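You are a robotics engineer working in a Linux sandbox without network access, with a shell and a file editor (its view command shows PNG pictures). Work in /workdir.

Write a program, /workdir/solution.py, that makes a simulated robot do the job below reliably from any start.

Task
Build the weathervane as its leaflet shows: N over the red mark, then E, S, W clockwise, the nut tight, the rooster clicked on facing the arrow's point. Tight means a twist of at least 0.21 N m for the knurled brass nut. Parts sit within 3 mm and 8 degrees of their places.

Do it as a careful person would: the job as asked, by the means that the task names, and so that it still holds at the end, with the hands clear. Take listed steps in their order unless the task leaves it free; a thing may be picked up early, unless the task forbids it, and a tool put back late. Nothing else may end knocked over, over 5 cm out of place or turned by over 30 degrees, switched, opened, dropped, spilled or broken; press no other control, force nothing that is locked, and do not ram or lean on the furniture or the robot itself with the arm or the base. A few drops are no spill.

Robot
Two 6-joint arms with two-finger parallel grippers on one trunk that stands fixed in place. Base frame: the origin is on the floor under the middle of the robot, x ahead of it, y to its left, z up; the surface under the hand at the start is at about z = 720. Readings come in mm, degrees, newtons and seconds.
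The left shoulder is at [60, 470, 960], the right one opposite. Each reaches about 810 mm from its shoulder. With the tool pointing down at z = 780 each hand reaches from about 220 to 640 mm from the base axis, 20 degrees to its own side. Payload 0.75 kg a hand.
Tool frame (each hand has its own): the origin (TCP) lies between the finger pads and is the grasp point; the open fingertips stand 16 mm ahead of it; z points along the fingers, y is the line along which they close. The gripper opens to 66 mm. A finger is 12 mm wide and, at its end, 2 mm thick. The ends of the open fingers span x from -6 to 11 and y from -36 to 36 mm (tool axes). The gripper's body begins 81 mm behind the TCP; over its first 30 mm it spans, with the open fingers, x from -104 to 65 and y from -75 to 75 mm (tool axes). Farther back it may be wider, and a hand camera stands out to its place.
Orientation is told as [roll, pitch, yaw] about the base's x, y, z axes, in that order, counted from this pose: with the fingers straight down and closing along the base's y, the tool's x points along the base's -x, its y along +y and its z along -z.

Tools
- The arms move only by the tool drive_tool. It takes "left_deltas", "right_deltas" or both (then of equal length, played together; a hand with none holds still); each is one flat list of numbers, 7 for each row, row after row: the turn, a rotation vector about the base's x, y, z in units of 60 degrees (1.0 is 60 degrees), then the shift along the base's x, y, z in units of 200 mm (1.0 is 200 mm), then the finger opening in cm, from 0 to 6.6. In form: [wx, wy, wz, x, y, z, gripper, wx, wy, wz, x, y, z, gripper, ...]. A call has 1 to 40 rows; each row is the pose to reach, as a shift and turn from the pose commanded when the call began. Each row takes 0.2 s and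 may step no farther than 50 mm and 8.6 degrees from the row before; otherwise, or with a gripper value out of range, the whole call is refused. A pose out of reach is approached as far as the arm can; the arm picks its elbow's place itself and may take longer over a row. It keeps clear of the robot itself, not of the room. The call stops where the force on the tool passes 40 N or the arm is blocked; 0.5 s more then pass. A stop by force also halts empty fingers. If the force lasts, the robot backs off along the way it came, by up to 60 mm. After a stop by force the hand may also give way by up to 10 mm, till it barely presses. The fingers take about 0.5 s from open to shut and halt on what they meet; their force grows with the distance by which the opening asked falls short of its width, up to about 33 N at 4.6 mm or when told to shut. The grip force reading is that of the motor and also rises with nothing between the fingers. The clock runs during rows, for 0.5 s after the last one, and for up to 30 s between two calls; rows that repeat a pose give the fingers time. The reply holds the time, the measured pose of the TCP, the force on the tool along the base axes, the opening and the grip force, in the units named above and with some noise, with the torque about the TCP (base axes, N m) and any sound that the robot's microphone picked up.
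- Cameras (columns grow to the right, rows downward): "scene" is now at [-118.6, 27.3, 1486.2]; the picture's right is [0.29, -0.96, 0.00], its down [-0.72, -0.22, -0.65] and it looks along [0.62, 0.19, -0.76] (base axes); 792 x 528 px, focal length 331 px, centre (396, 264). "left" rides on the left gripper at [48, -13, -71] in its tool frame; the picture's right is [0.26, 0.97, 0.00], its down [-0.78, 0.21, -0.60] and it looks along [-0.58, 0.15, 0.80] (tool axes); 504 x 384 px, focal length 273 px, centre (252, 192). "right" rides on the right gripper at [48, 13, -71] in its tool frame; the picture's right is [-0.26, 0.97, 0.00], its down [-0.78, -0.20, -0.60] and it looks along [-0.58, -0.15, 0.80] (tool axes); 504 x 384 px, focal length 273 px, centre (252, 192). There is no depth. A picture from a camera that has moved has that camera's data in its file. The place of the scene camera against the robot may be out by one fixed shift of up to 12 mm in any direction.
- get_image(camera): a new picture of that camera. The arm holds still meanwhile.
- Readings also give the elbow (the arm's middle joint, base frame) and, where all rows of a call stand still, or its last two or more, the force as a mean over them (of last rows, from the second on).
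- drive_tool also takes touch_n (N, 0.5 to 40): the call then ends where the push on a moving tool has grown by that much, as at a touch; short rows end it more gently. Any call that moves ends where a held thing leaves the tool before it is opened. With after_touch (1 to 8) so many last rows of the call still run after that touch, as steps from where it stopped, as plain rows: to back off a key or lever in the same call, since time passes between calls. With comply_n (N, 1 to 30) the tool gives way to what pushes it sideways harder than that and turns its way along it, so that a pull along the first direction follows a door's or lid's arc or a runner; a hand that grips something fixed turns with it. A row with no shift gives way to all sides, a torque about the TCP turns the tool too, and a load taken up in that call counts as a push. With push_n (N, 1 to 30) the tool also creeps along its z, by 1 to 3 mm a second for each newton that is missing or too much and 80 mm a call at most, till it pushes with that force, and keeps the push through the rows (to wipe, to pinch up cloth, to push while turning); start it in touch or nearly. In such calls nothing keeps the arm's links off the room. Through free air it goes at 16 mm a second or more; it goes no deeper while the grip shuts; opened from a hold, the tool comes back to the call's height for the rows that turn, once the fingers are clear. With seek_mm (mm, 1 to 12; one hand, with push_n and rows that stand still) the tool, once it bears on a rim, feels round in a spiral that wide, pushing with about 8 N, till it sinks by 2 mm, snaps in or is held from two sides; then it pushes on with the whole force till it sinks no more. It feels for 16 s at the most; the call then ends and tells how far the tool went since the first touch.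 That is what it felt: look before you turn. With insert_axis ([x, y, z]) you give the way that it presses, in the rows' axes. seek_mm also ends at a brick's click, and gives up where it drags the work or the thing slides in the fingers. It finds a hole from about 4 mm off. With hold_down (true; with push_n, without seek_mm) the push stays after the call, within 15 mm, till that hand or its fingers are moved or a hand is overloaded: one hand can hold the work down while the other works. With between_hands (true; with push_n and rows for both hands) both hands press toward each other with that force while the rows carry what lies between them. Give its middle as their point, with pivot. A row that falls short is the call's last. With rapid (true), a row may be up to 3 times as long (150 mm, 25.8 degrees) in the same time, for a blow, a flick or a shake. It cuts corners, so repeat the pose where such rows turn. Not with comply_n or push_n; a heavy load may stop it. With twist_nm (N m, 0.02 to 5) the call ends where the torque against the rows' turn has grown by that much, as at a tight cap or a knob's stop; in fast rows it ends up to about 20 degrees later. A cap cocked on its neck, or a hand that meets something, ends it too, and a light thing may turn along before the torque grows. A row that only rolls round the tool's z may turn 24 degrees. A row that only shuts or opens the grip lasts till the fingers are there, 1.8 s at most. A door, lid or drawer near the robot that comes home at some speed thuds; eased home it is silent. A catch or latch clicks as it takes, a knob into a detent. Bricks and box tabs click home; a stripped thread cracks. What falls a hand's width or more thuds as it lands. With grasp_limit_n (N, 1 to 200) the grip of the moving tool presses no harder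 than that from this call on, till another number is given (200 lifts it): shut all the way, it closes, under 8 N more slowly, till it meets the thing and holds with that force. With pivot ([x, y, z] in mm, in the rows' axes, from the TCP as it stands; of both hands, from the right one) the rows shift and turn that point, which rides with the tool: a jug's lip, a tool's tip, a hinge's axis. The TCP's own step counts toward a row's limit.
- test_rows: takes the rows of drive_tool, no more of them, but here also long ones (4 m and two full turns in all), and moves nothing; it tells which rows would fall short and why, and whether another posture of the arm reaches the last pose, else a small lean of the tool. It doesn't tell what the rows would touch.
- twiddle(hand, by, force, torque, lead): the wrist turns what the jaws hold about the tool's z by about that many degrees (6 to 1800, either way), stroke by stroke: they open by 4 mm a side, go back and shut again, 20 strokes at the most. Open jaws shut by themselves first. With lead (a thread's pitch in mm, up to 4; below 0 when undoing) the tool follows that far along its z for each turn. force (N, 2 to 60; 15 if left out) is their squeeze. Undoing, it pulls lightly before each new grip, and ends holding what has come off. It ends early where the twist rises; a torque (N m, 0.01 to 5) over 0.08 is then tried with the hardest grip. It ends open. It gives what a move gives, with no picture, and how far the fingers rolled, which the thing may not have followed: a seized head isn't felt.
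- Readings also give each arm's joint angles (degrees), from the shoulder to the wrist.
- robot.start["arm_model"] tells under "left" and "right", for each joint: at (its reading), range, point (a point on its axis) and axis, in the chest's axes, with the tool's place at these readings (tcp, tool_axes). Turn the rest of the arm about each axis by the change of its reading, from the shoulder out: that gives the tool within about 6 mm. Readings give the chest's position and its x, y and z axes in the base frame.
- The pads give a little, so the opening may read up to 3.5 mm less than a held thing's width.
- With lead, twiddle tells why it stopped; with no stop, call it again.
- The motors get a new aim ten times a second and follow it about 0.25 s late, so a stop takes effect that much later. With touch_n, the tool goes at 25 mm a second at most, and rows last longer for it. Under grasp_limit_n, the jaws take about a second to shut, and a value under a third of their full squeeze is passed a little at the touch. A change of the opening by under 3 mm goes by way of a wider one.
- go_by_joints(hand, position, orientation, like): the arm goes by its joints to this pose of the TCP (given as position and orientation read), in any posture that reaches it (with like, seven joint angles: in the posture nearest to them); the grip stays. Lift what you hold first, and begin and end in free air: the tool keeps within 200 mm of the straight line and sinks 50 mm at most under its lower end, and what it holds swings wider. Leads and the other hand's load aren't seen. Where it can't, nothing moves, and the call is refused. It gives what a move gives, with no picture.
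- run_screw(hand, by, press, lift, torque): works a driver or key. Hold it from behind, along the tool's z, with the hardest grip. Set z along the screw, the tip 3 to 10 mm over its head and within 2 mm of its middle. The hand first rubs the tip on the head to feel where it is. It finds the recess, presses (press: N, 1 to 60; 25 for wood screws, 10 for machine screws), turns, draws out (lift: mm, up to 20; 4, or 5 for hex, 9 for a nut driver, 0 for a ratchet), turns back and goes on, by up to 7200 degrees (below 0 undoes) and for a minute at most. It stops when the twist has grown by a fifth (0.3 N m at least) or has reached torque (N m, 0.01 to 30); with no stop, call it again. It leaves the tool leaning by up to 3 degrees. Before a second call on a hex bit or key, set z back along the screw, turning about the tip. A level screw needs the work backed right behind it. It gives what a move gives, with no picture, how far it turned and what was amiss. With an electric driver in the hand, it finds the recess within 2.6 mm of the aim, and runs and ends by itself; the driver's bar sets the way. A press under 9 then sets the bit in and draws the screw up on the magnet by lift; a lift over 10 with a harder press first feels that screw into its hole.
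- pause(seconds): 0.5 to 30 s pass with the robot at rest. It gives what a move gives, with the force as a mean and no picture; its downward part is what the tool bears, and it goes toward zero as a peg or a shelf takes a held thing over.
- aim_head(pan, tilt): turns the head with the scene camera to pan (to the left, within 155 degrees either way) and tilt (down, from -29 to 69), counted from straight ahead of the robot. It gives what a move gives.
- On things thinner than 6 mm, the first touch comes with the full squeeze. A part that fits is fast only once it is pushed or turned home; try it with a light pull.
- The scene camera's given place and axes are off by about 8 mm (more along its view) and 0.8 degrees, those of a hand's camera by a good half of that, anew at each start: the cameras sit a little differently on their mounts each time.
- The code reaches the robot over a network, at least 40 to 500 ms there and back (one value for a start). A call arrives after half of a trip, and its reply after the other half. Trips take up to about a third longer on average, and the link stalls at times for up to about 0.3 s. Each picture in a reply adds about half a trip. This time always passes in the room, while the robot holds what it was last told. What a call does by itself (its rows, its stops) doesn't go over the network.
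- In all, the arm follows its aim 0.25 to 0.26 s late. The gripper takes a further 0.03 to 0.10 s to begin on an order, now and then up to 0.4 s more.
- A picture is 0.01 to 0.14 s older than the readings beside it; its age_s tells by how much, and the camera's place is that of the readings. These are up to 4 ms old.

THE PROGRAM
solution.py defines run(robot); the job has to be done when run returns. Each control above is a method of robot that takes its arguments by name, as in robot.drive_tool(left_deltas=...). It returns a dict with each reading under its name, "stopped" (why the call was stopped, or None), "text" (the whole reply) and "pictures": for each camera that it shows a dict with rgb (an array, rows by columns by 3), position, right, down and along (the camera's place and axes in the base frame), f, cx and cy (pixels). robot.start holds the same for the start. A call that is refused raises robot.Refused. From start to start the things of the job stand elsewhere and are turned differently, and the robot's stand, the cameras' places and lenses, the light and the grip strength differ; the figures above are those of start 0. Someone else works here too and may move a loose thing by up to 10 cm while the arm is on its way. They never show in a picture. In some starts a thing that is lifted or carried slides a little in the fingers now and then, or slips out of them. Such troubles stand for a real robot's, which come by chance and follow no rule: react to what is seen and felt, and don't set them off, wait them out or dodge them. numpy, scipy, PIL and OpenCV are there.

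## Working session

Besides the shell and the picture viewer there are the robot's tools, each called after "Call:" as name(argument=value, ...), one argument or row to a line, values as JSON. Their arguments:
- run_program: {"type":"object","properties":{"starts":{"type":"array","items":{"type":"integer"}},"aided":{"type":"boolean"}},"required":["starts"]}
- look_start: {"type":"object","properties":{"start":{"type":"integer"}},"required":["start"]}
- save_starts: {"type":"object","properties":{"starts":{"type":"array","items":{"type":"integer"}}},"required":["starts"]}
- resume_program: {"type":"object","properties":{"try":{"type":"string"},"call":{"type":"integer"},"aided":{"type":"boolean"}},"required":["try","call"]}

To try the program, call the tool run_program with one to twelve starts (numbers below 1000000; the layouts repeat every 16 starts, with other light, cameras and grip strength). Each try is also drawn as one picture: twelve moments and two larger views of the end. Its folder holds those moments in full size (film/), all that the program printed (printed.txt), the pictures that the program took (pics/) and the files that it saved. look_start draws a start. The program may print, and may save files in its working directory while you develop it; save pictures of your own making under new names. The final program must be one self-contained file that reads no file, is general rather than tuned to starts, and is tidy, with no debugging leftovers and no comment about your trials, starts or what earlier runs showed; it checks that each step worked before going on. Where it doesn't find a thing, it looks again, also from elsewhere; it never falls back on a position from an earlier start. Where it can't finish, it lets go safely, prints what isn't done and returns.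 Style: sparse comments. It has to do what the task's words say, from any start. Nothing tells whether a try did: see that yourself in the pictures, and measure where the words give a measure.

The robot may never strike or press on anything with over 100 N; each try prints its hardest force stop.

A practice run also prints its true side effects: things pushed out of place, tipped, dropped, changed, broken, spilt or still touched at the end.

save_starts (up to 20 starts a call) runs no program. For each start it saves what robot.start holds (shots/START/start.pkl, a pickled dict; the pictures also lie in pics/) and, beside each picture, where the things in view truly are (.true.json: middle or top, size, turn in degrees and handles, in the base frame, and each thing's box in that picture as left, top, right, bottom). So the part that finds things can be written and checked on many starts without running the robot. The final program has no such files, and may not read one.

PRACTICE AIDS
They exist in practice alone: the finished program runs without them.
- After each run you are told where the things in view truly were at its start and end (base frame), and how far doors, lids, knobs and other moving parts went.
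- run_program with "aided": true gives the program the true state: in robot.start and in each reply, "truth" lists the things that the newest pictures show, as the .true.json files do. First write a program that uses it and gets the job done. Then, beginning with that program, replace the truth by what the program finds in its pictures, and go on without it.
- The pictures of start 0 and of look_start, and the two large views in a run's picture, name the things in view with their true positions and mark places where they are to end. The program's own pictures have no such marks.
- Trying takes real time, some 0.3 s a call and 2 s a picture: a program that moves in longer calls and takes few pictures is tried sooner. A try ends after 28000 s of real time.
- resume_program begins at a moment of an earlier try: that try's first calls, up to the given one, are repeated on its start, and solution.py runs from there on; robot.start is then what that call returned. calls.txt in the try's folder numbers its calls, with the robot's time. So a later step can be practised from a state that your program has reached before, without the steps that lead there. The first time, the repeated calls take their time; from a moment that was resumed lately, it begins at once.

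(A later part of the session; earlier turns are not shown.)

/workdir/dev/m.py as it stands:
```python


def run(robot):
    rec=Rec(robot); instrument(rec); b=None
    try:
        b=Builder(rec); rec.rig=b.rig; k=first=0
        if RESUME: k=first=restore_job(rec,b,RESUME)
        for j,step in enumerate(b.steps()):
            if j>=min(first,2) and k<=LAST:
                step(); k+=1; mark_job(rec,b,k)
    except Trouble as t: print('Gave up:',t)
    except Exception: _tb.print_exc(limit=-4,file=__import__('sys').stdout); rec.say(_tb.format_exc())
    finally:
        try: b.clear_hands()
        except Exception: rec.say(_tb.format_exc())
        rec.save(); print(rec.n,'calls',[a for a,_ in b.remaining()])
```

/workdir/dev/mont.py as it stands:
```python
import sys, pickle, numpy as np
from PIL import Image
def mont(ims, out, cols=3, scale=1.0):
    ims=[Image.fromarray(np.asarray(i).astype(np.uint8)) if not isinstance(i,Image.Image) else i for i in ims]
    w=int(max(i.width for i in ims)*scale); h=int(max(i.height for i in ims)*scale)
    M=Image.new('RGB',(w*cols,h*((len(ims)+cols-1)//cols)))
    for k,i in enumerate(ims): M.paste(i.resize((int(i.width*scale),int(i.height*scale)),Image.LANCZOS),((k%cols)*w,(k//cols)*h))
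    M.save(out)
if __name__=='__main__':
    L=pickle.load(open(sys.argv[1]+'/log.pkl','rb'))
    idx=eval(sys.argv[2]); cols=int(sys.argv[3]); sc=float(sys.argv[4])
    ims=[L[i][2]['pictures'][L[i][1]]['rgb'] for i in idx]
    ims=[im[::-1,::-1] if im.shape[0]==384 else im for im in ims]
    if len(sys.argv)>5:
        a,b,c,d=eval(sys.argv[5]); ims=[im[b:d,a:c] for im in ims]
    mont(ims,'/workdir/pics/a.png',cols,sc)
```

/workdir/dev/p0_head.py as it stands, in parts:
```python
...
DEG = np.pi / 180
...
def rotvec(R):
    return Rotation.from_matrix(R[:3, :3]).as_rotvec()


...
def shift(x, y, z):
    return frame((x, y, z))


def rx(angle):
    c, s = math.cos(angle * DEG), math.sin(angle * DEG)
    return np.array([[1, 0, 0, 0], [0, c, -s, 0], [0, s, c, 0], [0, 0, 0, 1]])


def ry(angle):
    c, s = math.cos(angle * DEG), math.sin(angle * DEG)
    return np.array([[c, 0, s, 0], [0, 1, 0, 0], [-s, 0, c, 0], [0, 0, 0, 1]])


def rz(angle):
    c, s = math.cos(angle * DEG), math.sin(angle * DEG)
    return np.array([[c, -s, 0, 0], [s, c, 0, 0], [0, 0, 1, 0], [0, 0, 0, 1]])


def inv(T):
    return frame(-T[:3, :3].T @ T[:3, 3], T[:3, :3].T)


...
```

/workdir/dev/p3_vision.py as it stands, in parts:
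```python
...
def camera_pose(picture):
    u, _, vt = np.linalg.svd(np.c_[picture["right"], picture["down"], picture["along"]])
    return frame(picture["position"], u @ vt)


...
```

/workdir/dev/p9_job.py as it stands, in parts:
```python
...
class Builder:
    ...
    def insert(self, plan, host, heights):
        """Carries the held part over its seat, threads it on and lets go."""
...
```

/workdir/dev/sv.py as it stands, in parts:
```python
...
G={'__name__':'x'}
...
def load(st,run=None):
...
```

```bash
cd /workdir; ls runs | tail -12; cut -c1-230 runs/019_start5/trace.txt | head -150
```

```text
018_start0
018_start2
018_start7
018_start9
019_start0
019_start1
019_start2
019_start3
019_start4
019_start5
019_start6
019_start7
[32 73s 141r]  board 12 err [ 0. -1.  0.] yaw 0 lean 0/0 (488.4 17.7 729.0 y-89.4 l0.1) base true [486.0, 16.0, 831.0] yaw -89.0 tilt 0 z [729.0, 934.0]
[44 109s 207r]   cands block  17 [(70, -107, 225, 0, 0), (47, 126, 191, 0, 0), (44, -114, 233, 0, 0)]
[44 109s 209r]  found block L.blo:73 L.blo:85 L.blo:66 L.blo:- R.blo:64 R.blo:- R.blo:- R.blo:- R.blo:- L.blo:- L.blo:- L.blo:- R.blo:- R.blo:- -
[44 109s 209r]  stock  ['cupola', 'roof', 'large ball', 'small ball', 'nut', 'cross', 'N', 'E', 'S', 'W', 'arrow', 'rooster']
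[44 109s 246r]   read N:62 N:54 N:45 N:41 N:45 N:45 N:40 N:39 E:48 E:46 E:48 E:47 E:42 E:41 E:55 E:51 S:42 S:41 S:56 S:52 S:43 S:43 S:48 S:49 W:44 W:44 W:42 W:42 W:58 W:58 W:34 W:34
[44 109s 299r]   cands cross  17 [(69, -171, -51, 8, 1), (68, -171, -51, 8, 0), (31, 54, 145, 0, 6)]
[49 151s 392r]   cands cross  19 [(69, -170, -51, 9, 0), (69, -170, -51, 10, 0), (31, 54, 142, 4, 3)]
[49 151s 397r]  found cross L.cro:69 L.cro:- R.cro:68 R.cro:- R.cro:- R.cro:69 R.cro:68 L.cro:- L.cro:52 L.cro:64 R.cro:- R.cro:- L.cro:73 L.cro:73 err [-2. -1. -1.] yaw -0 lean 1/0
[49 151s 429r]   cands cupola  19 [(73, -120, 91, 9, 0), (73, -120, 90, 9, 0), (44, -171, 229, 0, 0)]
[49 151s 432r]  found cupola L.cup:86 L.cup:- R.cup:77 R.cup:- R.cup:- R.cup:81 R.cup:65 L.cup:- L.cup:- L.cup:- R.cup:- R.cup:- L.cup:73 L.cup:73 err [-1. -1.  0.] yaw 0 lean 1/0
[49 151s 461r]   cands roof  19 [(73, -241, 173, 4, 7), (71, -240, 173, 4, 9), (46, 31, 185, -2, 3)]
[53 193s 528r]   cands roof  21 [(75, -241, 173, 4, 8), (75, -241, 174, 3, 8), (47, -112, 225, 0, 0)]
[53 193s 532r]  found roof R.roo:68 R.roo:- R.roo:- R.roo:- R.roo:67 L.roo:77 L.roo:- L.roo:- R.roo:- R.roo:- L.roo:84 L.roo:84 L.roo:77 L.roo:81 err [-1. -0. -1.] yaw 0 lean 8/7
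[53 193s 601r]   cands rooster  21 [(64, 165, 41, 9, 0), (42, 320, 199, 7, 19), (38, 164, 40, 9, 0)]
[53 193s 604r]  found rooster R.roo:- R.roo:61 R.roo:53 R.roo:64 R.roo:- L.roo:- L.roo:- L.roo:- R.roo:- R.roo:- L.roo:- L.roo:- L.roo:- L.roo:- err [ 0. -0.  1.] yaw 0 lean 0/0
[53 193s 736r]   cands arrow  21 [(67, 160, 105, 9, 0), (56, 160, 106, 9, 2), (43, 33, 107, -6, 7)]
[58 235s 910r]   cands arrow  23 [(69, 160, 106, 10, 2), (58, 160, 106, 9, 2), (58, 158, 106, 10, 3)]
[58 235s 912r]  found arrow R.arr:71 R.arr:71 R.arr:- L.arr:- L.arr:- L.arr:- R.arr:- R.arr:77 L.arr:- L.arr:- L.arr:- L.arr:- R.arr:73 R.arr:75 err [ 1. -1.  1.] yaw -0 lean 1/0
[58 235s 923r]   cands large ball  23 [(79, -220, 80, 9, 0), (33, 60, 161, 1, 11), (32, 33, 159, 1, 16)]
[58 235s 925r]  found large ball R.lar:- R.lar:- R.lar:70 L.lar:82 L.lar:- L.lar:- R.lar:- R.lar:- L.lar:86 L.lar:87 L.lar:90 L.lar:77 R.lar:- R.lar:- err [-2. -1. -1.] yaw 0 lean 1/0
[58 235s 937r]   cands small ball  23 [(72, 65, -104, 9, 0), (48, 265, -5, 9, 25), (30, -217, 73, 9, 0)]
[58 235s 940r]  found small ball R.sma:79 R.sma:- R.sma:87 L.sma:- L.sma:- L.sma:- R.sma:75 R.sma:- L.sma:- L.sma:- L.sma:- L.sma:- R.sma:- R.sma:- err [-1. -2. -0.] yaw 0 lean 0/0
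[58 235s 951r]   cands nut  23 [(59, 261, -6, 9, 3), (44, 66, -105, 9, 0), (41, -219, 75, 9, 0)]
[58 235s 994r]   cands nut tumbled 23 [(59, 261, -6, 9, 5), (57, 262, -6, 10, 7), (57, 262, -5, 9, 1)]
[62 269s 1024r]   cands nut  25 [(61, 261, -5, 10, 1), (44, 66, -105, 9, 0), (41, -219, 75, 9, 0)]
[62 269s 1026r]  found nut R.nut:- L.nut:- L.nut:- L.nut:- R.nut:67 R.nut:- L.nut:- L.nut:- L.nut:- L.nut:- R.nut:70 R.nut:- R.nut:71 R.nut:75 err [-0. -2.  0.] yaw 0 lean 0/0
[68 283s 1069r]   read N:67 N:47 N:26 N:23 N:28 N:28 N:30 N:31 E:33 E:37 E:40 E:40 E:20 E:19 E:51 E:37 S:29 S:27 S:62 S:43 S:22 S:22 S:28 S:28 W:29 W:29 W:27 W:27 W:60 W:61 W:23 W:23
[68 283s 1079r]  letters [('N', 'err [-1. -2. -0.] yaw -0 lean 0/0'), ('E', 'err [ 0. -1.  1.] yaw 0 lean 1/0'), ('S', 'err [ 0. -2.  0.] yaw -0 lean 0/0'), ('W', 'err [-0. -1. -0.] yaw 0 lean 1/0')]
[68 283s 1079r] == step 1 cpu 252
[74 327s 1248r] took small ball L0 w27 x0(-0.6) open 23.7 L.sma:88 L.N:- L.S:- L.W:- err [ 1.7 -0.7 -0.3]
[76 329s 1253r]  lifted L.sma:84 in hand [ 1.7  1.8  0.8  2.1 -0.8 -0.8] 23.7
[78 334s 1265r]   see (-224.5 -0.3 38.9 y89.8 l0.3) L.boa:84 L.sma:77 (-224.2 -0.8 38.9 y89.3 l0.7) T(-224 2 37 y162 l2)
[84 343s 1283r]  set down L.sma:87 L.cup:- L.lar:- L.cro:- (419.0 240.8 729.7 y0.4 l1.1) small ball true [415.0, 241.0, 739.0] yaw 73.0 tilt 0 z [729.0, 749.0]
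[91 361s 1311r] took base R50 w8 x0(1.8) open 7.6 R.bas:73 R.cup:- err [-0.6 -0.4 -0.1]
[98 372s 1335r] shoved R.bas:74 R.N:- R.W:- (363.0 11.8 728.7 y-76.2 l0.2) goal (359.2 14.9 728.5 y-74.5 l0.1) base true [360.0, 12.0, 831.0] yaw -76.0 tilt 0 z [729.0, 934.0]
[98 372s 1335r] == step 2 cpu 295
[104 390s 1357r] took cupola L50 w56 x0(1.0) open 55.0 L.cup:84 L.roo:- L.lar:80 L.cro:- L.sma:- err [-0.4 -1.1 -0.2]
[106 392s 1361r]  lifted L.cup:86 in hand [-0.  -0.6  0.  -0.1  0.2  0.1] 55.0
[108 397s 1370r]   see (-0.4 -1.7 224.6 y179.9 l0.3) L.bas:- L.cup:81 L.rod:- (-0.8 -2.1 224.4 y179.7 l0.3) T(-0 -2 224 y0 l1)
[111 403s 1384r]   see (-0.1 -1.8 224.1 y179.6 l0.3) R.bas:65 R.cup:88 R.rod:65 L.bas:- L.cup:80 L.rod:64 (-0.0 -1.8 224.6 y179.8 l0.4) T(0 -2 223 y0 l1)
[115 407s 1392r]   see (0.0 0.4 213.0 y-179.9 l0.1) R.bas:66 R.cup:91 R.rod:65 L.bas:- L.cup:81 L.rod:- (-0.3 -0.1 212.6 y-179.8 l0.1) T(0 0 211 y0 l0)
[121 423s 1420r]  thread True [-1.5 -0.3  1.5 -0.4  0.3  0.2] [-9.6, 23.8, 17.0] T(1 -0 20 y0 l0)
[126 427s 1435r]   see (1.4 0.3 21.5 y-179.7 l0.4) R.bas:66 R.cup:84 R.rod:65 L.bas:76 L.cup:90 L.rod:72 (0.7 0.9 20.8 y-179.9 l0.4) T(0 0 20 y1 l0)
[126 427s 1435r] mounted cupola [1.1 0.8 0.4] T(0 0 20 y1 l0)
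[126 427s 1435r] == step 3 cpu 304
[133 451s 1470r] took roof L35 w22 x0(0.2) open 20.9 L.roo:69 L.lar:93 err [-3.   0.7 -0.5]
[135 453s 1476r]  lifted L.roo:78 in hand [ 1.6  0.4 -1.   0.8 -0.1 -0.5] 20.9
[137 460s 1491r]   see (-1.1 -1.3 222.8 y-89.9 l0.5) L.bas:- L.roo:72 L.rod:- (-1.4 -1.6 222.3 y-89.6 l0.7) T(-1 -2 221 y-89 l1)
[140 469s 1509r]   see (-1.0 -1.0 221.4 y-89.6 l0.9) R.bas:60 R.roo:86 R.rod:55 L.bas:- L.roo:71 L.rod:- (-1.8 -2.1 221.5 y-89.5 l0.8) T(-1 -2 220 y-89 l1)
[145 475s 1524r]   see (-0.5 0.0 214.5 y-89.9 l0.4) R.bas:61 R.roo:86 R.rod:54 L.bas:- L.roo:74 L.rod:- (-0.8 -0.7 214.3 y-90.2 l0.4) T(0 0 213 y-89 l1)
[156 497s 1569r]  thread True [ 1.   0.5  0.9  0.  -0.   0.3] [-3.1, 0.7, 7.8] T(0 0 72 y-89 l0)
[161 500s 1580r]   see (0.6 -0.9 72.8 y-89.8 l0.1) R.bas:59 R.roo:- R.rod:53 L.bas:61 L.roo:81 L.rod:62 (0.4 0.1 72.1 y-89.5 l0.1) T(0 0 72 y-89 l0)
[161 500s 1580r] mounted roof [0.4 0.1 0.5] T(0 0 72 y-89 l0)
[161 500s 1580r] == step 4 cpu 312
[167 524s 1616r] took large ball L25 w36 x0(0.0) open 31.8 L.lar:88 L.cro:- L.sma:- err [-1.7 -0.8  0.1]
[169 526s 1621r]  lifted L.lar:89 in hand [ 1.4  0.7  0.4  0.5 -0.1 -0.4] 31.8
[171 531s 1632r]   see (-0.8 1.1 223.3 y-0.1 l0.0) L.bas:71 L.lar:76 L.rod:72 (-1.0 1.5 223.3 y0.8 l0.7) T(-0 2 222 y-83 l1)
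[174 537s 1647r]   see (-1.4 1.0 221.2 y0.6 l0.5) R.bas:75 R.lar:87 R.rod:75 L.bas:70 L.lar:81 L.rod:72 (-1.3 2.0 220.3 y0.7 l0.6) T(-2 1 220 y-83 l1)
[178 541s 1657r]   see (-0.6 -0.2 211.9 y0.2 l0.4) R.bas:75 R.lar:89 R.rod:73 L.bas:72 L.lar:83 L.rod:73 (-0.7 0.3 212.0 y-0.2 l0.3) T(-1 0 212 y-84 l2)
[189 562s 1693r]  thread True [ 0.4  0.7  0.5  0.3 -0.2  0.2] [-0.2, -0.6, 9.0] T(0 1 106 y-83 l1)
[194 565s 1705r]   see (0.3 0.8 106.4 y0.1 l0.3) R.bas:70 R.lar:80 R.rod:62 L.bas:76 L.lar:81 L.rod:72 (0.1 0.8 106.0 y0.0 l0.5) T(0 1 106 y-83 l0)
[194 565s 1705r] mounted large ball [0.8 0.  0.5] T(0 1 106 y-83 l0)
[194 565s 1705r] == step 5 cpu 322
[200 580s 1727r] took cross L0 w24 x0(0.2) open 23.7 L.cro:64 L.sma:- err [-0.3  0.   0.5]
[202 582s 1735r]  lifted L.cro:68 in hand [-0.3 -0.   0.5 -0.3  0.2  0.2] 23.7
[204 590s 1753r]   see (0.7 -2.5 228.5 y-0.3 l0.3) L.bas:72 L.cro:62 L.rod:60 (1.5 -2.6 228.1 y0.0 l0.8) T(1 -2 227 y-180 l1)
[207 599s 1773r]   see (0.5 -2.4 226.1 y0.0 l0.7) R.bas:52 R.cro:53 R.rod:57 L.bas:73 L.cro:63 L.rod:59 (1.4 -2.2 225.4 y0.3 l0.8) T(1 -2 225 y-180 l1)
[210 602s 1782r]   see (0.2 0.6 214.0 y-0.0 l0.1) R.bas:49 R.cro:49 R.rod:54 L.bas:74 L.cro:61 L.rod:47 (1.1 1.1 213.2 y0.1 l0.8) T(1 1 214 y-180 l0)
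[220 620s 1819r]  thread True [-0.7  0.4 -1.2 -0.2  0.3 -0.1] [3.3, -7.0, 11.0] T(1 -0 132 y-180 l1)
[225 624s 1833r]   see (-1.2 0.2 133.0 y-0.1 l0.5) R.bas:45 R.cro:53 R.rod:53 L.bas:68 L.cro:74 L.rod:59 (-0.0 0.4 133.1 y-0.0 l0.1) T(0 0 134 y-180 l0)
[225 624s 1833r] mounted cross [ 0.4 -0.9  0.1] T(0 0 134 y-180 l0)
[225 624s 1833r] == step 6 cpu 329
[238 657s 1864r] took small ball L5 w27 x0(-0.6) open 23.8 L.sma:89 err [ 0.3 -0.7 -0.5]
[240 659s 1868r]  lifted L.sma:82 in hand [ 0.8 -0.2 -0.   0.  -0.5  0.3] 23.8
[242 664s 1876r]   see (0.8 -0.7 229.1 y-0.3 l0.3) L.bas:63 L.sma:85 L.rod:57 (0.2 0.5 228.5 y0.1 l0.3) T(1 1 228 y69 l2)
[245 670s 1888r]   see (-0.2 -0.3 226.7 y0.1 l0.3) R.bas:67 R.sma:75 R.rod:61 L.bas:63 L.sma:85 L.rod:53 (-0.1 0.6 226.4 y0.2 l0.3) T(1 1 226 y69 l2)
[248 673s 1896r]   see (0.2 -0.3 213.5 y0.2 l0.2) R.bas:69 R.sma:91 R.rod:63 L.bas:65 L.sma:80 L.rod:54 (0.4 0.4 213.6 y0.1 l0.3) T(1 -0 214 y69 l2)
[256 688s 1913r]  thread True [ 0.7 -0.4  0.3 -0.1 -0.2 -0. ] [3.0, -4.1, 11.7] T(1 -0 150 y68 l2)
[261 692s 1922r]   see (0.6 -0.3 150.2 y-0.0 l0.2) R.bas:73 R.sma:77 R.rod:75 L.bas:69 L.sma:80 L.rod:62 (0.8 0.1 149.5 y-1.1 l1.1) T(1 -0 150 y68 l0)
[261 692s 1922r] mounted small ball [ 0.8 -0.5  1.1] T(1 -0 150 y68 l0)
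[261 692s 1922r] == step 7 cpu 335
[271 715s 1953r] took nut R10 w28 x0(-0.1) open 26.6 R.nut:87 R.E:66 R.S:- R.W:60 R.arr:- R.roo:- err [-0.3 -2.8 -2. ]
[273 717s 1957r]  lifted R.nut:69 in hand [ 0.7 -0.6 -0.6  0.5  0.3 -1.8] 26.6
[275 722s 1964r]   see (1.9 0.6 226.8 y-0.1 l0.5) R.bas:64 R.nut:79 R.rod:77 (3.4 -0.8 227.4 y0.3 l1.3) T(5 -3 229 y12 l2)
[278 729s 1976r]   see (3.8 -1.9 223.6 y0.3 l1.1) L.bas:73 L.nut:60 L.rod:68 R.bas:62 R.nut:76 R.rod:69 (4.0 -2.0 224.6 y0.4 l0.9) T(5 -3 226 y12 l3)
[281 731s 1983r]   see (0.8 0.0 213.0 y0.1 l0.2) L.bas:74 L.nut:54 L.rod:69 R.bas:61 R.nut:74 R.rod:65 (0.5 0.7 213.0 y0.7 l0.2) T(2 -0 214 y12 l4)
[287 741s 1998r]  thread True [-0.7 -0.3 -1.1 -0.  -0.1  0. ] [2.7, 3.7, 9.9] T(0 0 176 y11 l0)
[292 745s 2006r]   see (0.1 -0.0 175.0 y0.1 l0.0) L.bas:76 L.nut:61 L.rod:67 R.bas:66 R.nut:72 R.rod:71 (0.2 1.0 174.7 y0.5 l0.8) T(0 0 176 y11 l0)
[292 745s 2006r] mounted nut [1.  4.7 0.8] T(0 0 176 y11 l0)
[292 745s 2006r] == step 8 cpu 341
[295 758s 2019r]   see (0.2 1.0 174.7 y0.5 l0.8) L.bas:70 L.nut:70 L.rod:65 (0.0 1.1 174.6 y0.7 l0.9) T(0 0 176 y11 l0)
[299 766s 2028r]   see (0.0 1.1 174.6 y0.7 l0.9) R.bas:68 R.nut:53 R.rod:- L.bas:69 L.nut:77 L.rod:65 (-2.3 -0.4 172.0 y0.5 l4.9) T(0 0 176 y11 l0)
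[307 785s 2061r]  stroke 280 [-56.   44.1  47.4  -0.1  89.9 135. ] 24.9 [-0.04, -0.16, 0.05] False T(0 0 175 y91 l0) base true [360.0, 12.0, 832.0] yaw -76.0 tilt 0 z [729.0, 934.0]
[319 816s 2103r]  stroke 280 [-56.1  44.6  47.7  -0.   89.2 134.9] 25.0 [0.46, 0.2, 0.04] False T(0 0 174 y176 l0) base true [360.0, 11.0, 831.0] yaw -76.0 tilt 0 z [729.0, 934.0]
[331 846s 2143r]  stroke 280 [-55.9  44.1  47.2  -0.1  89.9 134.8] 25.2 [0.18, 0.02, 0.02] False T(0 0 174 y-95 l0) base true [360.0, 12.0, 832.0] yaw -76.0 tilt 0 z [729.0, 935.0]
[343 879s 2189r]  stroke 280 [-55.9  45.2  47.2  -0.4  89.2 134.8] 25.1 [-0.41, -0.29, 0.0] False T(0 0 173 y-4 l0) base true [361.0, 10.0, 831.0] yaw -76.0 tilt 0 z [729.0, 934.0]
[355 912s 2239r]  stroke 280 [-56.1  45.   46.9  -0.1  89.7 135.2] 24.8 [0.24, 0.15, 0.08] False T(0 0 172 y87 l0) base true [361.0, 10.0, 831.0] yaw -76.0 tilt 0 z [729.0, 934.0]
[367 942s 2284r]  stroke 280 [-56.2  45.4  46.5  -0.3  90.2 134.9] 25.0 [0.09, 0.17, 0.05] False T(0 0 171 y177 l0) base true [361.0, 10.0, 831.0] yaw -76.0 tilt 0 z [729.0, 934.0]
[376 968s 2333r]  stroke 280 [-56.1  45.   46.9  -0.4  90.  135.2] 25.2 [-0.5, -0.14, 0.05] False T(0 0 171 y-94 l0) base true [361.0, 10.0, 831.0] yaw -76.0 tilt 0 z [729.0, 934.0]
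[388 1000s 2387r]  stroke 279 [-56.   45.6  46.4  -0.2  89.7 134.2] 24.9 [0.29, 0.04, 0.17] False T(0 0 170 y-1 l0) base true [362.0, 10.0, 831.0] yaw -77.0 tilt 0 z [729.0, 934.0]
[397 1020s 2412r] !! drive_tool ['stopped in row 4 (left hand): the torque grew by the amount asked; the commanded pose is now the measured one']
[399 1022s 2415r]    wring -125.5 -126.6 [-0.26, -0.28, 0.26]
[400 1023s 2417r]    wring -123.0 -124.1 [0.44, 0.18, 0.32]
[401 1024s 2419r]    wring -120.5 -121.8 [-0.33, -0.06, 0.34]
[402 1026s 2422r]    wring -118.0 -119.2 [-0.38, -0.09, 0.34]
[403 1027s 2425r]    wring -115.5 -117.0 [-0.27, -0.31, 0.41]
[403 1027s 2425r]  stroke 28 [ -56.    45.2   45.9   -0.6   90.7 -117. ] 25.1 [-0.27, -0.31, 0.41] True T(0 0 170 y-17 l0) base true [362.0, 10.0, 831.0] yaw -76.0 tilt 0 z [729.0, 934.0]
[408 1031s 2433r]   see (-2.3 -0.4 169.0 y0.5 l4.9) R.bas:68 R.nut:65 R.rod:61 L.bas:65 L.nut:72 L.rod:71 (-0.4 -0.0 169.2 y8.4 l7.0) T(0 0 170 y-17 l0)
[408 1031s 2433r] == step 9 cpu 346
[417 1052s 2449r] took N R10 w5 x0(-0.2) open 3.6 R.N:75 R.E:- R.S:- R.W:65 R.roo:- err [ 0.7 -0.7  0.3]
[419 1054s 2453r]  lifted R.N:60 in hand [-0.1 -0.6  0.2 -0.8  1.3  0.8] 3.6
[421 1060s 2460r]   see (1.7 -66.9 37.0 y90.0 l0.2) R.cro:72 R.N:64 (-1.4 -67.2 37.0 y90.1 l0.8) T(3 68 36 y-90 l1)
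[424 1065s 2469r]   see (-0.1 -67.0 37.0 y90.1 l0.8) L.cro:54 L.N:75 R.cro:72 R.N:63 (-2.2 -67.5 36.9 y90.0 l0.8) T(4 68 36 y-90 l1)
[429 1071s 2477r]   see (0.3 -65.9 21.9 y89.9 l0.1) L.cro:54 L.N:73 R.cro:67 R.N:62 (-1.7 -66.4 22.1 y89.8 l0.2) T(3 67 21 y-90 l0)
[435 1086s 2501r] !! drive_tool ['the right tool went since the first touch: [0.8, -4.2, -12.0]', 'stopped in row 2 (right hand): it sank and bears again, or is held from two sides; the commanded pose is now t']
[436 1087s 2502r]   pressed (4,) {'seek_mm': 3} moved [  0.6  -4.4 -11.5]
[437 1088s 2504r]  thread True [ 1.  -2.   0.2 -0.2 -0.2 -0.3] [-9.6, -21.2, -1.2] T(1 67 4 y-90 l0)
[442 1092s 2512r]   see (2.0 -65.1 4.3 y89.7 l0.2) L.cro:57 L.N:74 R.cro:66 R.N:67 (0.2 -65.9 4.5 y89.0 l0.4) T(0 67 4 y-89 l0)
[442 1092s 2512r] mounted N [0.2 0.5 1.1] T(-1 -67 138 y90 l0)
[442 1092s 2512r] == step 10 cpu 353
[448 1108s 2526r] took E R25 w5 x0(0.2) open 4.0 R.E:74 R.S:70 R.W:72 R.arr:- R.roo:- err [-0.3 -0.3  0.2]
[450 1110s 2531r]  lifted R.E:67 in hand [ 0.4  0.1 -0.2  0.2  1.2 -0.2] 4.0
[452 1116s 2539r]   see (-65.6 -0.0 37.1 y0.0 l0.3) R.cro:80 R.E:68 (-67.3 -0.2 36.6 y0.5 l1.2) T(68 2 36 y-178 l1)
[455 1124s 2552r]   see (-66.9 -0.5 36.9 y0.4 l1.0) L.cro:56 L.E:71 R.cro:77 R.E:67 (-68.5 -0.1 37.2 y0.6 l1.4) T(69 1 36 y-178 l1)
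[458 1127s 2557r]   see (-66.0 0.4 23.5 y-0.0 l0.1) L.cro:57 L.E:72 R.cro:79 R.E:65 (-67.7 0.8 23.6 y-0.0 l0.5) T(68 -0 22 y-179 l1)
[461 1135s 2572r] !! drive_tool ['the right tool went since the first touch: [-0.9, -1.9, -12.1]', 'stopped in row 2 (right hand): it sank and bears again, or is held from two sides; the commanded pose is now t']
[462 1136s 2574r]   pressed (4,) {'seek_mm': 3} moved [ -0.9  -1.8 -12.1]
[463 1137s 2576r]  thread True [0.4 0.4 0.8 0.1 0.1 0. ] [-14.5, -22.1, -0.9] T(67 -0 4 y-179 l2)
[468 1141s 2586r]   see (-65.6 0.5 5.7 y0.1 l0.2) L.cro:55 L.E:74 R.cro:72 R.E:72 (-65.8 0.1 4.7 y-0.2 l0.8) T(66 1 4 y-179 l0)
[468 1141s 2586r] mounted E [0.4 0.7 0.8] T(-66 -0 138 y0 l0)
[468 1141s 2586r] == step 11 cpu 359
[476 1162s 2610r] took W R15 w5 x0(0.4) open 3.4 R.W:70 R.S:- R.arr:- R.roo:- err [-0.5 -0.5  0.4]
[478 1164s 2614r]  lifted R.W:67 in hand [ 0.8 -0.  -0.1  0.1 -0.2  0.5] 3.4
[480 1168s 2620r]   see (67.1 0.8 34.2 y-0.4 l0.2) R.cro:71 R.W:59 (65.6 1.4 33.5 y-0.4 l0.5) T(-66 -1 33 y180 l1)
[483 1176s 2630r]   see (66.4 0.7 33.9 y-0.1 l0.5) L.cro:54 L.W:65 R.cro:70 R.W:60 (65.1 1.4 34.9 y-0.2 l0.6) T(-65 -1 33 y180 l1)
[486 1178s 2635r]   see (65.8 0.1 26.1 y0.3 l0.1) L.cro:54 L.W:69 R.cro:76 R.W:59 (64.5 0.8 26.2 y0.5 l0.4) T(-64 -2 25 y-179 l1)
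[491 1196s 2663r] !! drive_tool ['the right tool went since the first touch: [-0.9, -4.8, -11.9]', 'stopped in row 2 (right hand): it sank and bears again, or is held from two sides; the commanded pose is now t']
[492 1197s 2665r]   pressed (4,) {'seek_mm': 3} moved [ -1.   -4.8 -11.8]
[493 1198s 2667r]  thread True [ 1.2 -0.   0.9 -0.1  0.1  0. ] [-13.3, -16.4, 3.2] T(-66 -0 3 y180 l1)
[498 1202s 2676r]   see (67.3 0.1 5.0 y0.0 l0.1) L.cro:52 L.W:72 R.cro:73 R.W:71 (66.6 0.5 5.0 y0.2 l1.1) T(-65 -0 4 y180 l0)
[498 1202s 2676r] mounted W [0.7 1.  1.1] T(66 0 138 y0 l0)
[498 1202s 2676r] == step 12 cpu 366
[504 1224s 2698r] took S R20 w5 x0(2.1) open 4.2 R.S:58 R.roo:- err [ 0.2  0.3 -0.1]
[506 1226s 2705r]  lifted R.S:64 in hand [ 0.8  0.3 -0.5  0.6  1.2 -1. ] 4.2
[508 1234s 2720r]   see (-0.4 66.0 37.1 y90.2 l0.2) R.cro:74 R.S:59 (-2.2 65.7 36.8 y90.6 l0.6) T(1 -65 37 y-89 l1)
[511 1241s 2732r]   see (-2.0 66.1 35.9 y90.5 l0.7) L.cro:49 L.S:62 R.cro:74 R.S:58 (-2.2 66.8 36.5 y90.7 l1.1) T(1 -66 36 y-89 l1)
[514 1244s 2739r]   see (0.5 65.9 24.8 y90.1 l0.1) L.cro:49 L.S:64 R.cro:75 R.S:57 (0.5 66.0 24.4 y90.0 l0.1) T(-1 -66 22 y-90 l1)
[517 1250s 2751r]  thread True [ 0.8  0.8  1.  -0.1 -0.2 -0.2] [7.4, 16.1, 13.9] T(-0 -67 4 y-90 l1)
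[522 1253s 2765r]   see (-0.8 66.6 5.1 y89.9 l0.3) L.cro:52 L.S:77 R.cro:70 R.S:64 (-0.3 66.4 3.7 y91.0 l0.5) T(-0 -67 4 y-90 l0)
[522 1253s 2765r] mounted S [ 0.4 -0.3  1.1] T(1 67 138 y90 l0)
```

```bash
cd /workdir; cat dev/calls.py; cat dev/show.py; cat dev/d4.py; cat dev/sv.py; cat dev/rp.py; nproc; free -m
```

```text
import pickle,sys,glob,numpy as np
d=glob.glob('/workdir/runs/'+sys.argv[1])[0]; L=pickle.load(open(d+'/log.pkl','rb'))
for i in range(int(sys.argv[2]),int(sys.argv[3])+1):
    n,kw,r=L[i]
    if n=='get_image': print(i,'img',kw['camera']); continue
    side=kw.get('hand') or ('left' if 'left_deltas' in kw else 'right'); rows=np.reshape(kw.get(side+'_deltas',np.zeros(7)),(-1,7))
    ex={k:v for k,v in kw.items() if not k.endswith('deltas') and k not in('like','hand','insert_axis')}
    print(i,n[:5],side[0],len(rows),'d',(rows[-1,3:6]*200).round(1),(rows[-1,:3]*60).round(1),'g',rows[-1,6].round(1),'t',r['t'],r[side+'_position'],r[side+'_orientation'],'q',np.delete(r[side+'_joint angles'],2).tolist(),'F',r[side+'_force'],r[side+'_opening'],ex or '',[l[:200] for l in r['text'].split('\n') if not l.startswith(('left','right','chest','head ','t:'))] or '')
import sys,glob
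sys.path.insert(0,'/workdir/dev')
from mont import mont
from PIL import Image
d=sorted(glob.glob('/workdir/runs/%s*'%sys.argv[1]))[0]
fs=[f for f in sorted(glob.glob(d+'/pics/*.png'),key=lambda f:int(f.split('/')[-1].split('_')[0]))]
sel=eval('fs[%s]'%sys.argv[2]) if ':' in sys.argv[2] else [f for n in eval('[%s]'%sys.argv[2]) for f in fs if int(f.split('/')[-1].split('_')[0])==n]
print([f.split('/')[-1] for f in sel])
ims=[Image.open(f).rotate(0 if 'scene' in f else 180) for f in sel]
if len(sys.argv)>5: ims=[i.crop(eval(sys.argv[5])) for i in ims]
mont(ims,'/workdir/pics/a.png',int(sys.argv[3]) if len(sys.argv)>3 else 3,float(sys.argv[4]) if len(sys.argv)>4 else .9)
from d2 import *
os.chdir('/tmp'); open('trace.txt','w')
for st in map(int,sys.argv[1:]):
    rig,f,T,sc=load(st); S=f.shots; f.shots=[]; rec=Rec(rig.robot); rec.truth=rig.robot.truth; rec.rig=rig
    if st==int(sys.argv[1]): instrument(rec); R=rec
    R.truth=rec.truth
    first=[S[0]]+S[6:7]; rest=[s for s in S if s not in first]
    def visit(arm,*a):
        if first and first[0].arm is arm: f.shots.append(first.pop(0))
        else: R.say('visit',arm.side,a)
    f.visit=visit; f.tour=lambda:f.shots.extend(rest); rig.park=lambda a:0
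    for a in rig.arms: a.anchor=lambda:0; a.swing=lambda x:0
    try: f.survey(); f.shots=S; f.tour=lambda:f.shots.extend(S); f.take_stock()
    except Trouble as e: print(e)
print(open('trace.txt').read().replace('[0 0s ','['))
"""survey logs offline: G,rig,finder,truth,scene_picture = load(start)"""
import glob,pickle,os,sys,cv2,numpy as np,time
sys.path.insert(0,'/workdir/dev')
from mont import mont
G={'__name__':'x'}
exec(compile(''.join(open(f).read() for f in sorted(glob.glob('/workdir/dev/p[0-9]_*.py'))+['/workdir/dev/harness.py','/workdir/dev/m.py']),'sol','exec'),G)
def dec(r):
    r=dict(r)
    if r.get('pictures'): r['pictures']={k:{**p,'rgb':cv2.imdecode(p['rgb'],1) if p['rgb'].ndim<3 else p['rgb']} for k,p in r['pictures'].items()}
    return r
class Bot:
    Refused=Exception
    def get_image(s,camera): return s.next
def load(st,run=None):
    d=sorted(glob.glob('/workdir/runs/%s_start%d'%(run or '01[78]',st)))[-1]; L=pickle.load(open(d+'/log.pkl','rb')); n=pickle.load(open(d+'/ck_toured.pkl','rb'))['n']
    bot=Bot(); bot.start=L[0][2]; bot.truth={}; rig=G['Rig'](bot); f=G['Finder'](rig); scene=None
    for name,kw,r in L[:n+1]:
        for t in r.get('truth') or []:
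            if t['name'] in G['NAMES']: bot.truth[G['NAMES'][t['name']]]=t
        if name=='get_image':
            bot.next=dec(r)
            if kw['camera']=='scene': scene=bot.next
            else: f.shots.append(G['Shot'](rig,rig.arms[kw['camera']=='right']))
        else:
            for a in rig.arms: a.note(r)
    bot.next=scene
    return rig,f,{k:G['true_pose'](bot,k) for k in bot.truth},scene
"""replay: b,rec,F=replay('018_start7',4[,upto step]) ; F = list of (call, view, part, prior, cov, found, shape)"""
import glob,pickle,os,sys,cv2,numpy as np,traceback
sys.path.insert(0,'/workdir/dev')
from mont import mont
class End(Exception): pass
class Tape:
    Refused=type('Refused',(Exception,),{})
    def __init__(s,L,i): s.L,s.i,s.start=L,i,L[0][2]
    def __getattr__(s,name):
        def g(**kw):
            s.i+=1
            if s.i>=len(s.L) or s.L[s.i][0]!=name: raise End('tape: %d %s'%(s.i,name))
            r=dict(s.L[s.i][2])
            if r.get('pictures'): r['pictures']={k:{**p,'rgb':cv2.imdecode(p['rgb'],1)} for k,p in r['pictures'].items()}
            return r
        return g
def replay(run,k,last=None,own=False,stop=None):
    d=sorted(glob.glob('/workdir/runs/%s*'%run))[0]; G={'__name__':'x'}; os.chdir('/tmp')
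    src=''.join(open(f).read() for f in sorted(glob.glob('/workdir/dev/p[0-9]_*.py'))+['/workdir/dev/harness.py','/workdir/dev/m.py']) if own else open(d+'/solution.py').read()
    exec(compile(src,'sol','exec'),G); L=pickle.load(open(d+'/log.pkl','rb'))
    if stop: L=L[:stop+1]
    tape=Tape(L,0); rec=G['Rec'](tape); G['instrument'](rec); F=[]; R=G['Rig']; f0=R.fit
    if os.path.exists('trace.txt'): os.remove('trace.txt')
    def fit(self,cam,view,part,*a,**kw):
        p,c=self.belief.predict(cam,part); cov=self.covers(cam.pose(),part); r=f0(self,cam,view,part,*a,**kw); F.append((rec.n,view,part,p,c,r,kw.get('shape') or part.shape,cov)); del F[:-40]; return r
    R.fit=fit
    if G.get('TRUTH'): G['Finder'].find_board,G['Finder'].find_all,G['Finder'].find_missing=G['t_board'],G['t_all'],G['t_missing']
    b=G['Builder'](rec)
    if k: G['restore_job'](rec,b,d+'/ck_%d.pkl'%k); tape.i=rec.n
    try:
        for j,step in enumerate(b.steps()):
            if k<=j<=(k if last is None else last): step()
    except Exception as e: print('ended:',repr(e),rec.n); (traceback.print_exc(limit=-3) if not isinstance(e,(End,G['Trouble'])) else None)
    return b,rec,F,G
def pic(G,e,scale=3,half=60):
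    n,view,part,p,c,r,shape,cov=e; im=cv2.resize(view.rgb,None,fx=scale,fy=scale,interpolation=cv2.INTER_CUBIC)
    for T,col in ((p,(0,255,255)),(r and r.pose,(0,255,0))):
        if T is not None:
            t=G['Trace'](view,shape,T,cov,400)
            for q in (view.project(G['apply'](T,t.points))+.5)*scale-.5: cv2.circle(im,(int(q[0]*16),int(q[1]*16)),12,col,-1,cv2.LINE_AA,4)
    x,y=(np.clip(view.project(G['apply'](p,shape.middle)),half,view.size-half)*scale).astype(int); h=half*scale
    im=np.ascontiguousarray(im[y-h:y+h,x-h:x+h][::-1,::-1]); cv2.putText(im,'%d %s %s'%(n,part.name,r and round(r.score,2)),(4,16),0,.55,(255,255,255),2); return im
def tell(G,e):
    n,view,part,p,c,r,shape,cov=e
    print(n,part.name,r and round(r.score,2),'sd',np.sqrt(np.diag(c))*[1,1,1,57,57,57],'off',r and G['d6'](G['inv'](p)@r.pose))
2
               total        used        free      shared  buff/cache   available
Mem:            3987         354        3012          13         849        3632
Swap:              0           0           0
```

```bash
cd /workdir; cat > dev/b1.py <<'E'
import sys; sys.path.insert(0,'/workdir/dev')
from sv import *
globals().update({k:v for k,v in G.items() if not k.startswith('__')})
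for st in (0,2,4,5,7):
  L=pickle.load(open('/workdir/runs/019_start%d/log.pkl'%st,'rb'))
  for side in ('left','right'):
    def told(r):
        roll,pitch,yaw=r[side+'_orientation']; return shift(*r[side+'_position'])@rz(yaw)@ry(pitch)@rx(roll)@ry(180)
    mount=inv(told(L[0][2]))@camera_pose(L[0][2]['pictures'][side]); last=L[0][2]; A=[];Y=[];W=[];nx=[]
    for i,(n,kw,r) in enumerate(L[1:]):
        if n=='get_image':
            if kw['camera']==side:
                T=camera_pose(r['pictures'][side])@inv(mount); P=told(last)
                A.append(np.c_[np.eye(3),P[:3,:3]]); Y.append((T-P)[:3,3]); W.append(rotvec(T@inv(P))/DEG); nx.append(r['pictures'][side].get('age_s'))
        else: last=r
    A=np.array(A); out=[]
    for y in (np.array(Y),np.array(W)):
        c=np.linalg.lstsq(A.reshape(-1,6),y.ravel(),rcond=None)[0]; e=np.linalg.norm(y-A@c,axis=1)
        out.append((c.round(2).tolist(),np.percentile(e,(50,90,99,100)).round(2).tolist()))
    print(st,side,len(A),*out)
print(L[0][2]['pictures']['left'].keys())
E
python3 dev/b1.py
```

```text
0 left 105 ([0.07, 0.23, -0.24, 0.18, -0.31, -0.09], [0.28, 0.44, 0.68, 0.72]) ([-0.06, -0.0, 0.01, -0.06, -0.04, -0.02], [0.05, 0.07, 0.12, 0.13])
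0 right 97 ([-0.28, -1.31, 0.11, -0.25, 1.27, 0.46], [0.24, 0.38, 0.51, 0.98]) ([-0.06, 0.0, 0.02, -0.09, -0.05, 0.04], [0.05, 0.08, 0.14, 0.15])
2 left 172 ([0.02, -0.31, -0.19, 0.01, 0.2, -0.1], [0.29, 0.54, 1.03, 1.3]) ([-0.01, 0.06, -0.02, 0.02, -0.02, -0.03], [0.06, 0.09, 0.23, 0.3])
2 right 131 ([-0.41, 0.87, 0.09, -0.07, -0.77, -0.05], [0.29, 0.56, 1.06, 1.19]) ([-0.0, 0.06, -0.02, -0.01, -0.03, -0.01], [0.06, 0.1, 0.19, 0.27])
4 left 108 ([-0.31, -0.08, -0.28, -0.34, -0.03, -0.47], [0.3, 0.62, 1.12, 1.43]) ([-0.1, -0.09, -0.06, -0.08, 0.05, -0.04], [0.06, 0.09, 0.24, 0.28])
4 right 69 ([1.5, -0.37, 0.23, 1.22, 0.56, 0.37], [0.25, 0.49, 0.64, 0.67]) ([-0.09, -0.1, -0.07, -0.14, 0.06, -0.12], [0.06, 0.08, 0.23, 0.23])
5 left 81 ([0.09, -0.34, -0.27, 0.31, 0.64, -0.16], [0.26, 0.4, 0.78, 0.81]) ([-0.08, 0.01, 0.07, -0.03, -0.01, 0.03], [0.05, 0.08, 0.12, 0.16])
5 right 84 ([-0.34, 1.15, 0.08, -0.46, -1.03, 0.03], [0.29, 0.45, 0.95, 1.94]) ([-0.09, 0.01, 0.08, -0.09, 0.03, 0.05], [0.05, 0.08, 0.14, 0.39])
7 left 171 ([-0.02, 0.28, -0.24, -0.07, -0.19, -0.11], [0.27, 0.48, 0.99, 1.23]) ([0.05, 0.01, -0.07, 0.05, -0.02, -0.08], [0.06, 0.11, 0.21, 0.24])
7 right 219 ([-0.15, -0.92, 0.18, -0.37, 0.94, 0.22], [0.25, 0.45, 0.74, 1.84]) ([0.05, 0.01, -0.06, 0.01, 0.01, -0.03], [0.05, 0.09, 0.21, 0.36])
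dict_keys(['position', 'right', 'down', 'along', 'f', 'cx', 'cy', 'age_s', 'rgb'])
```

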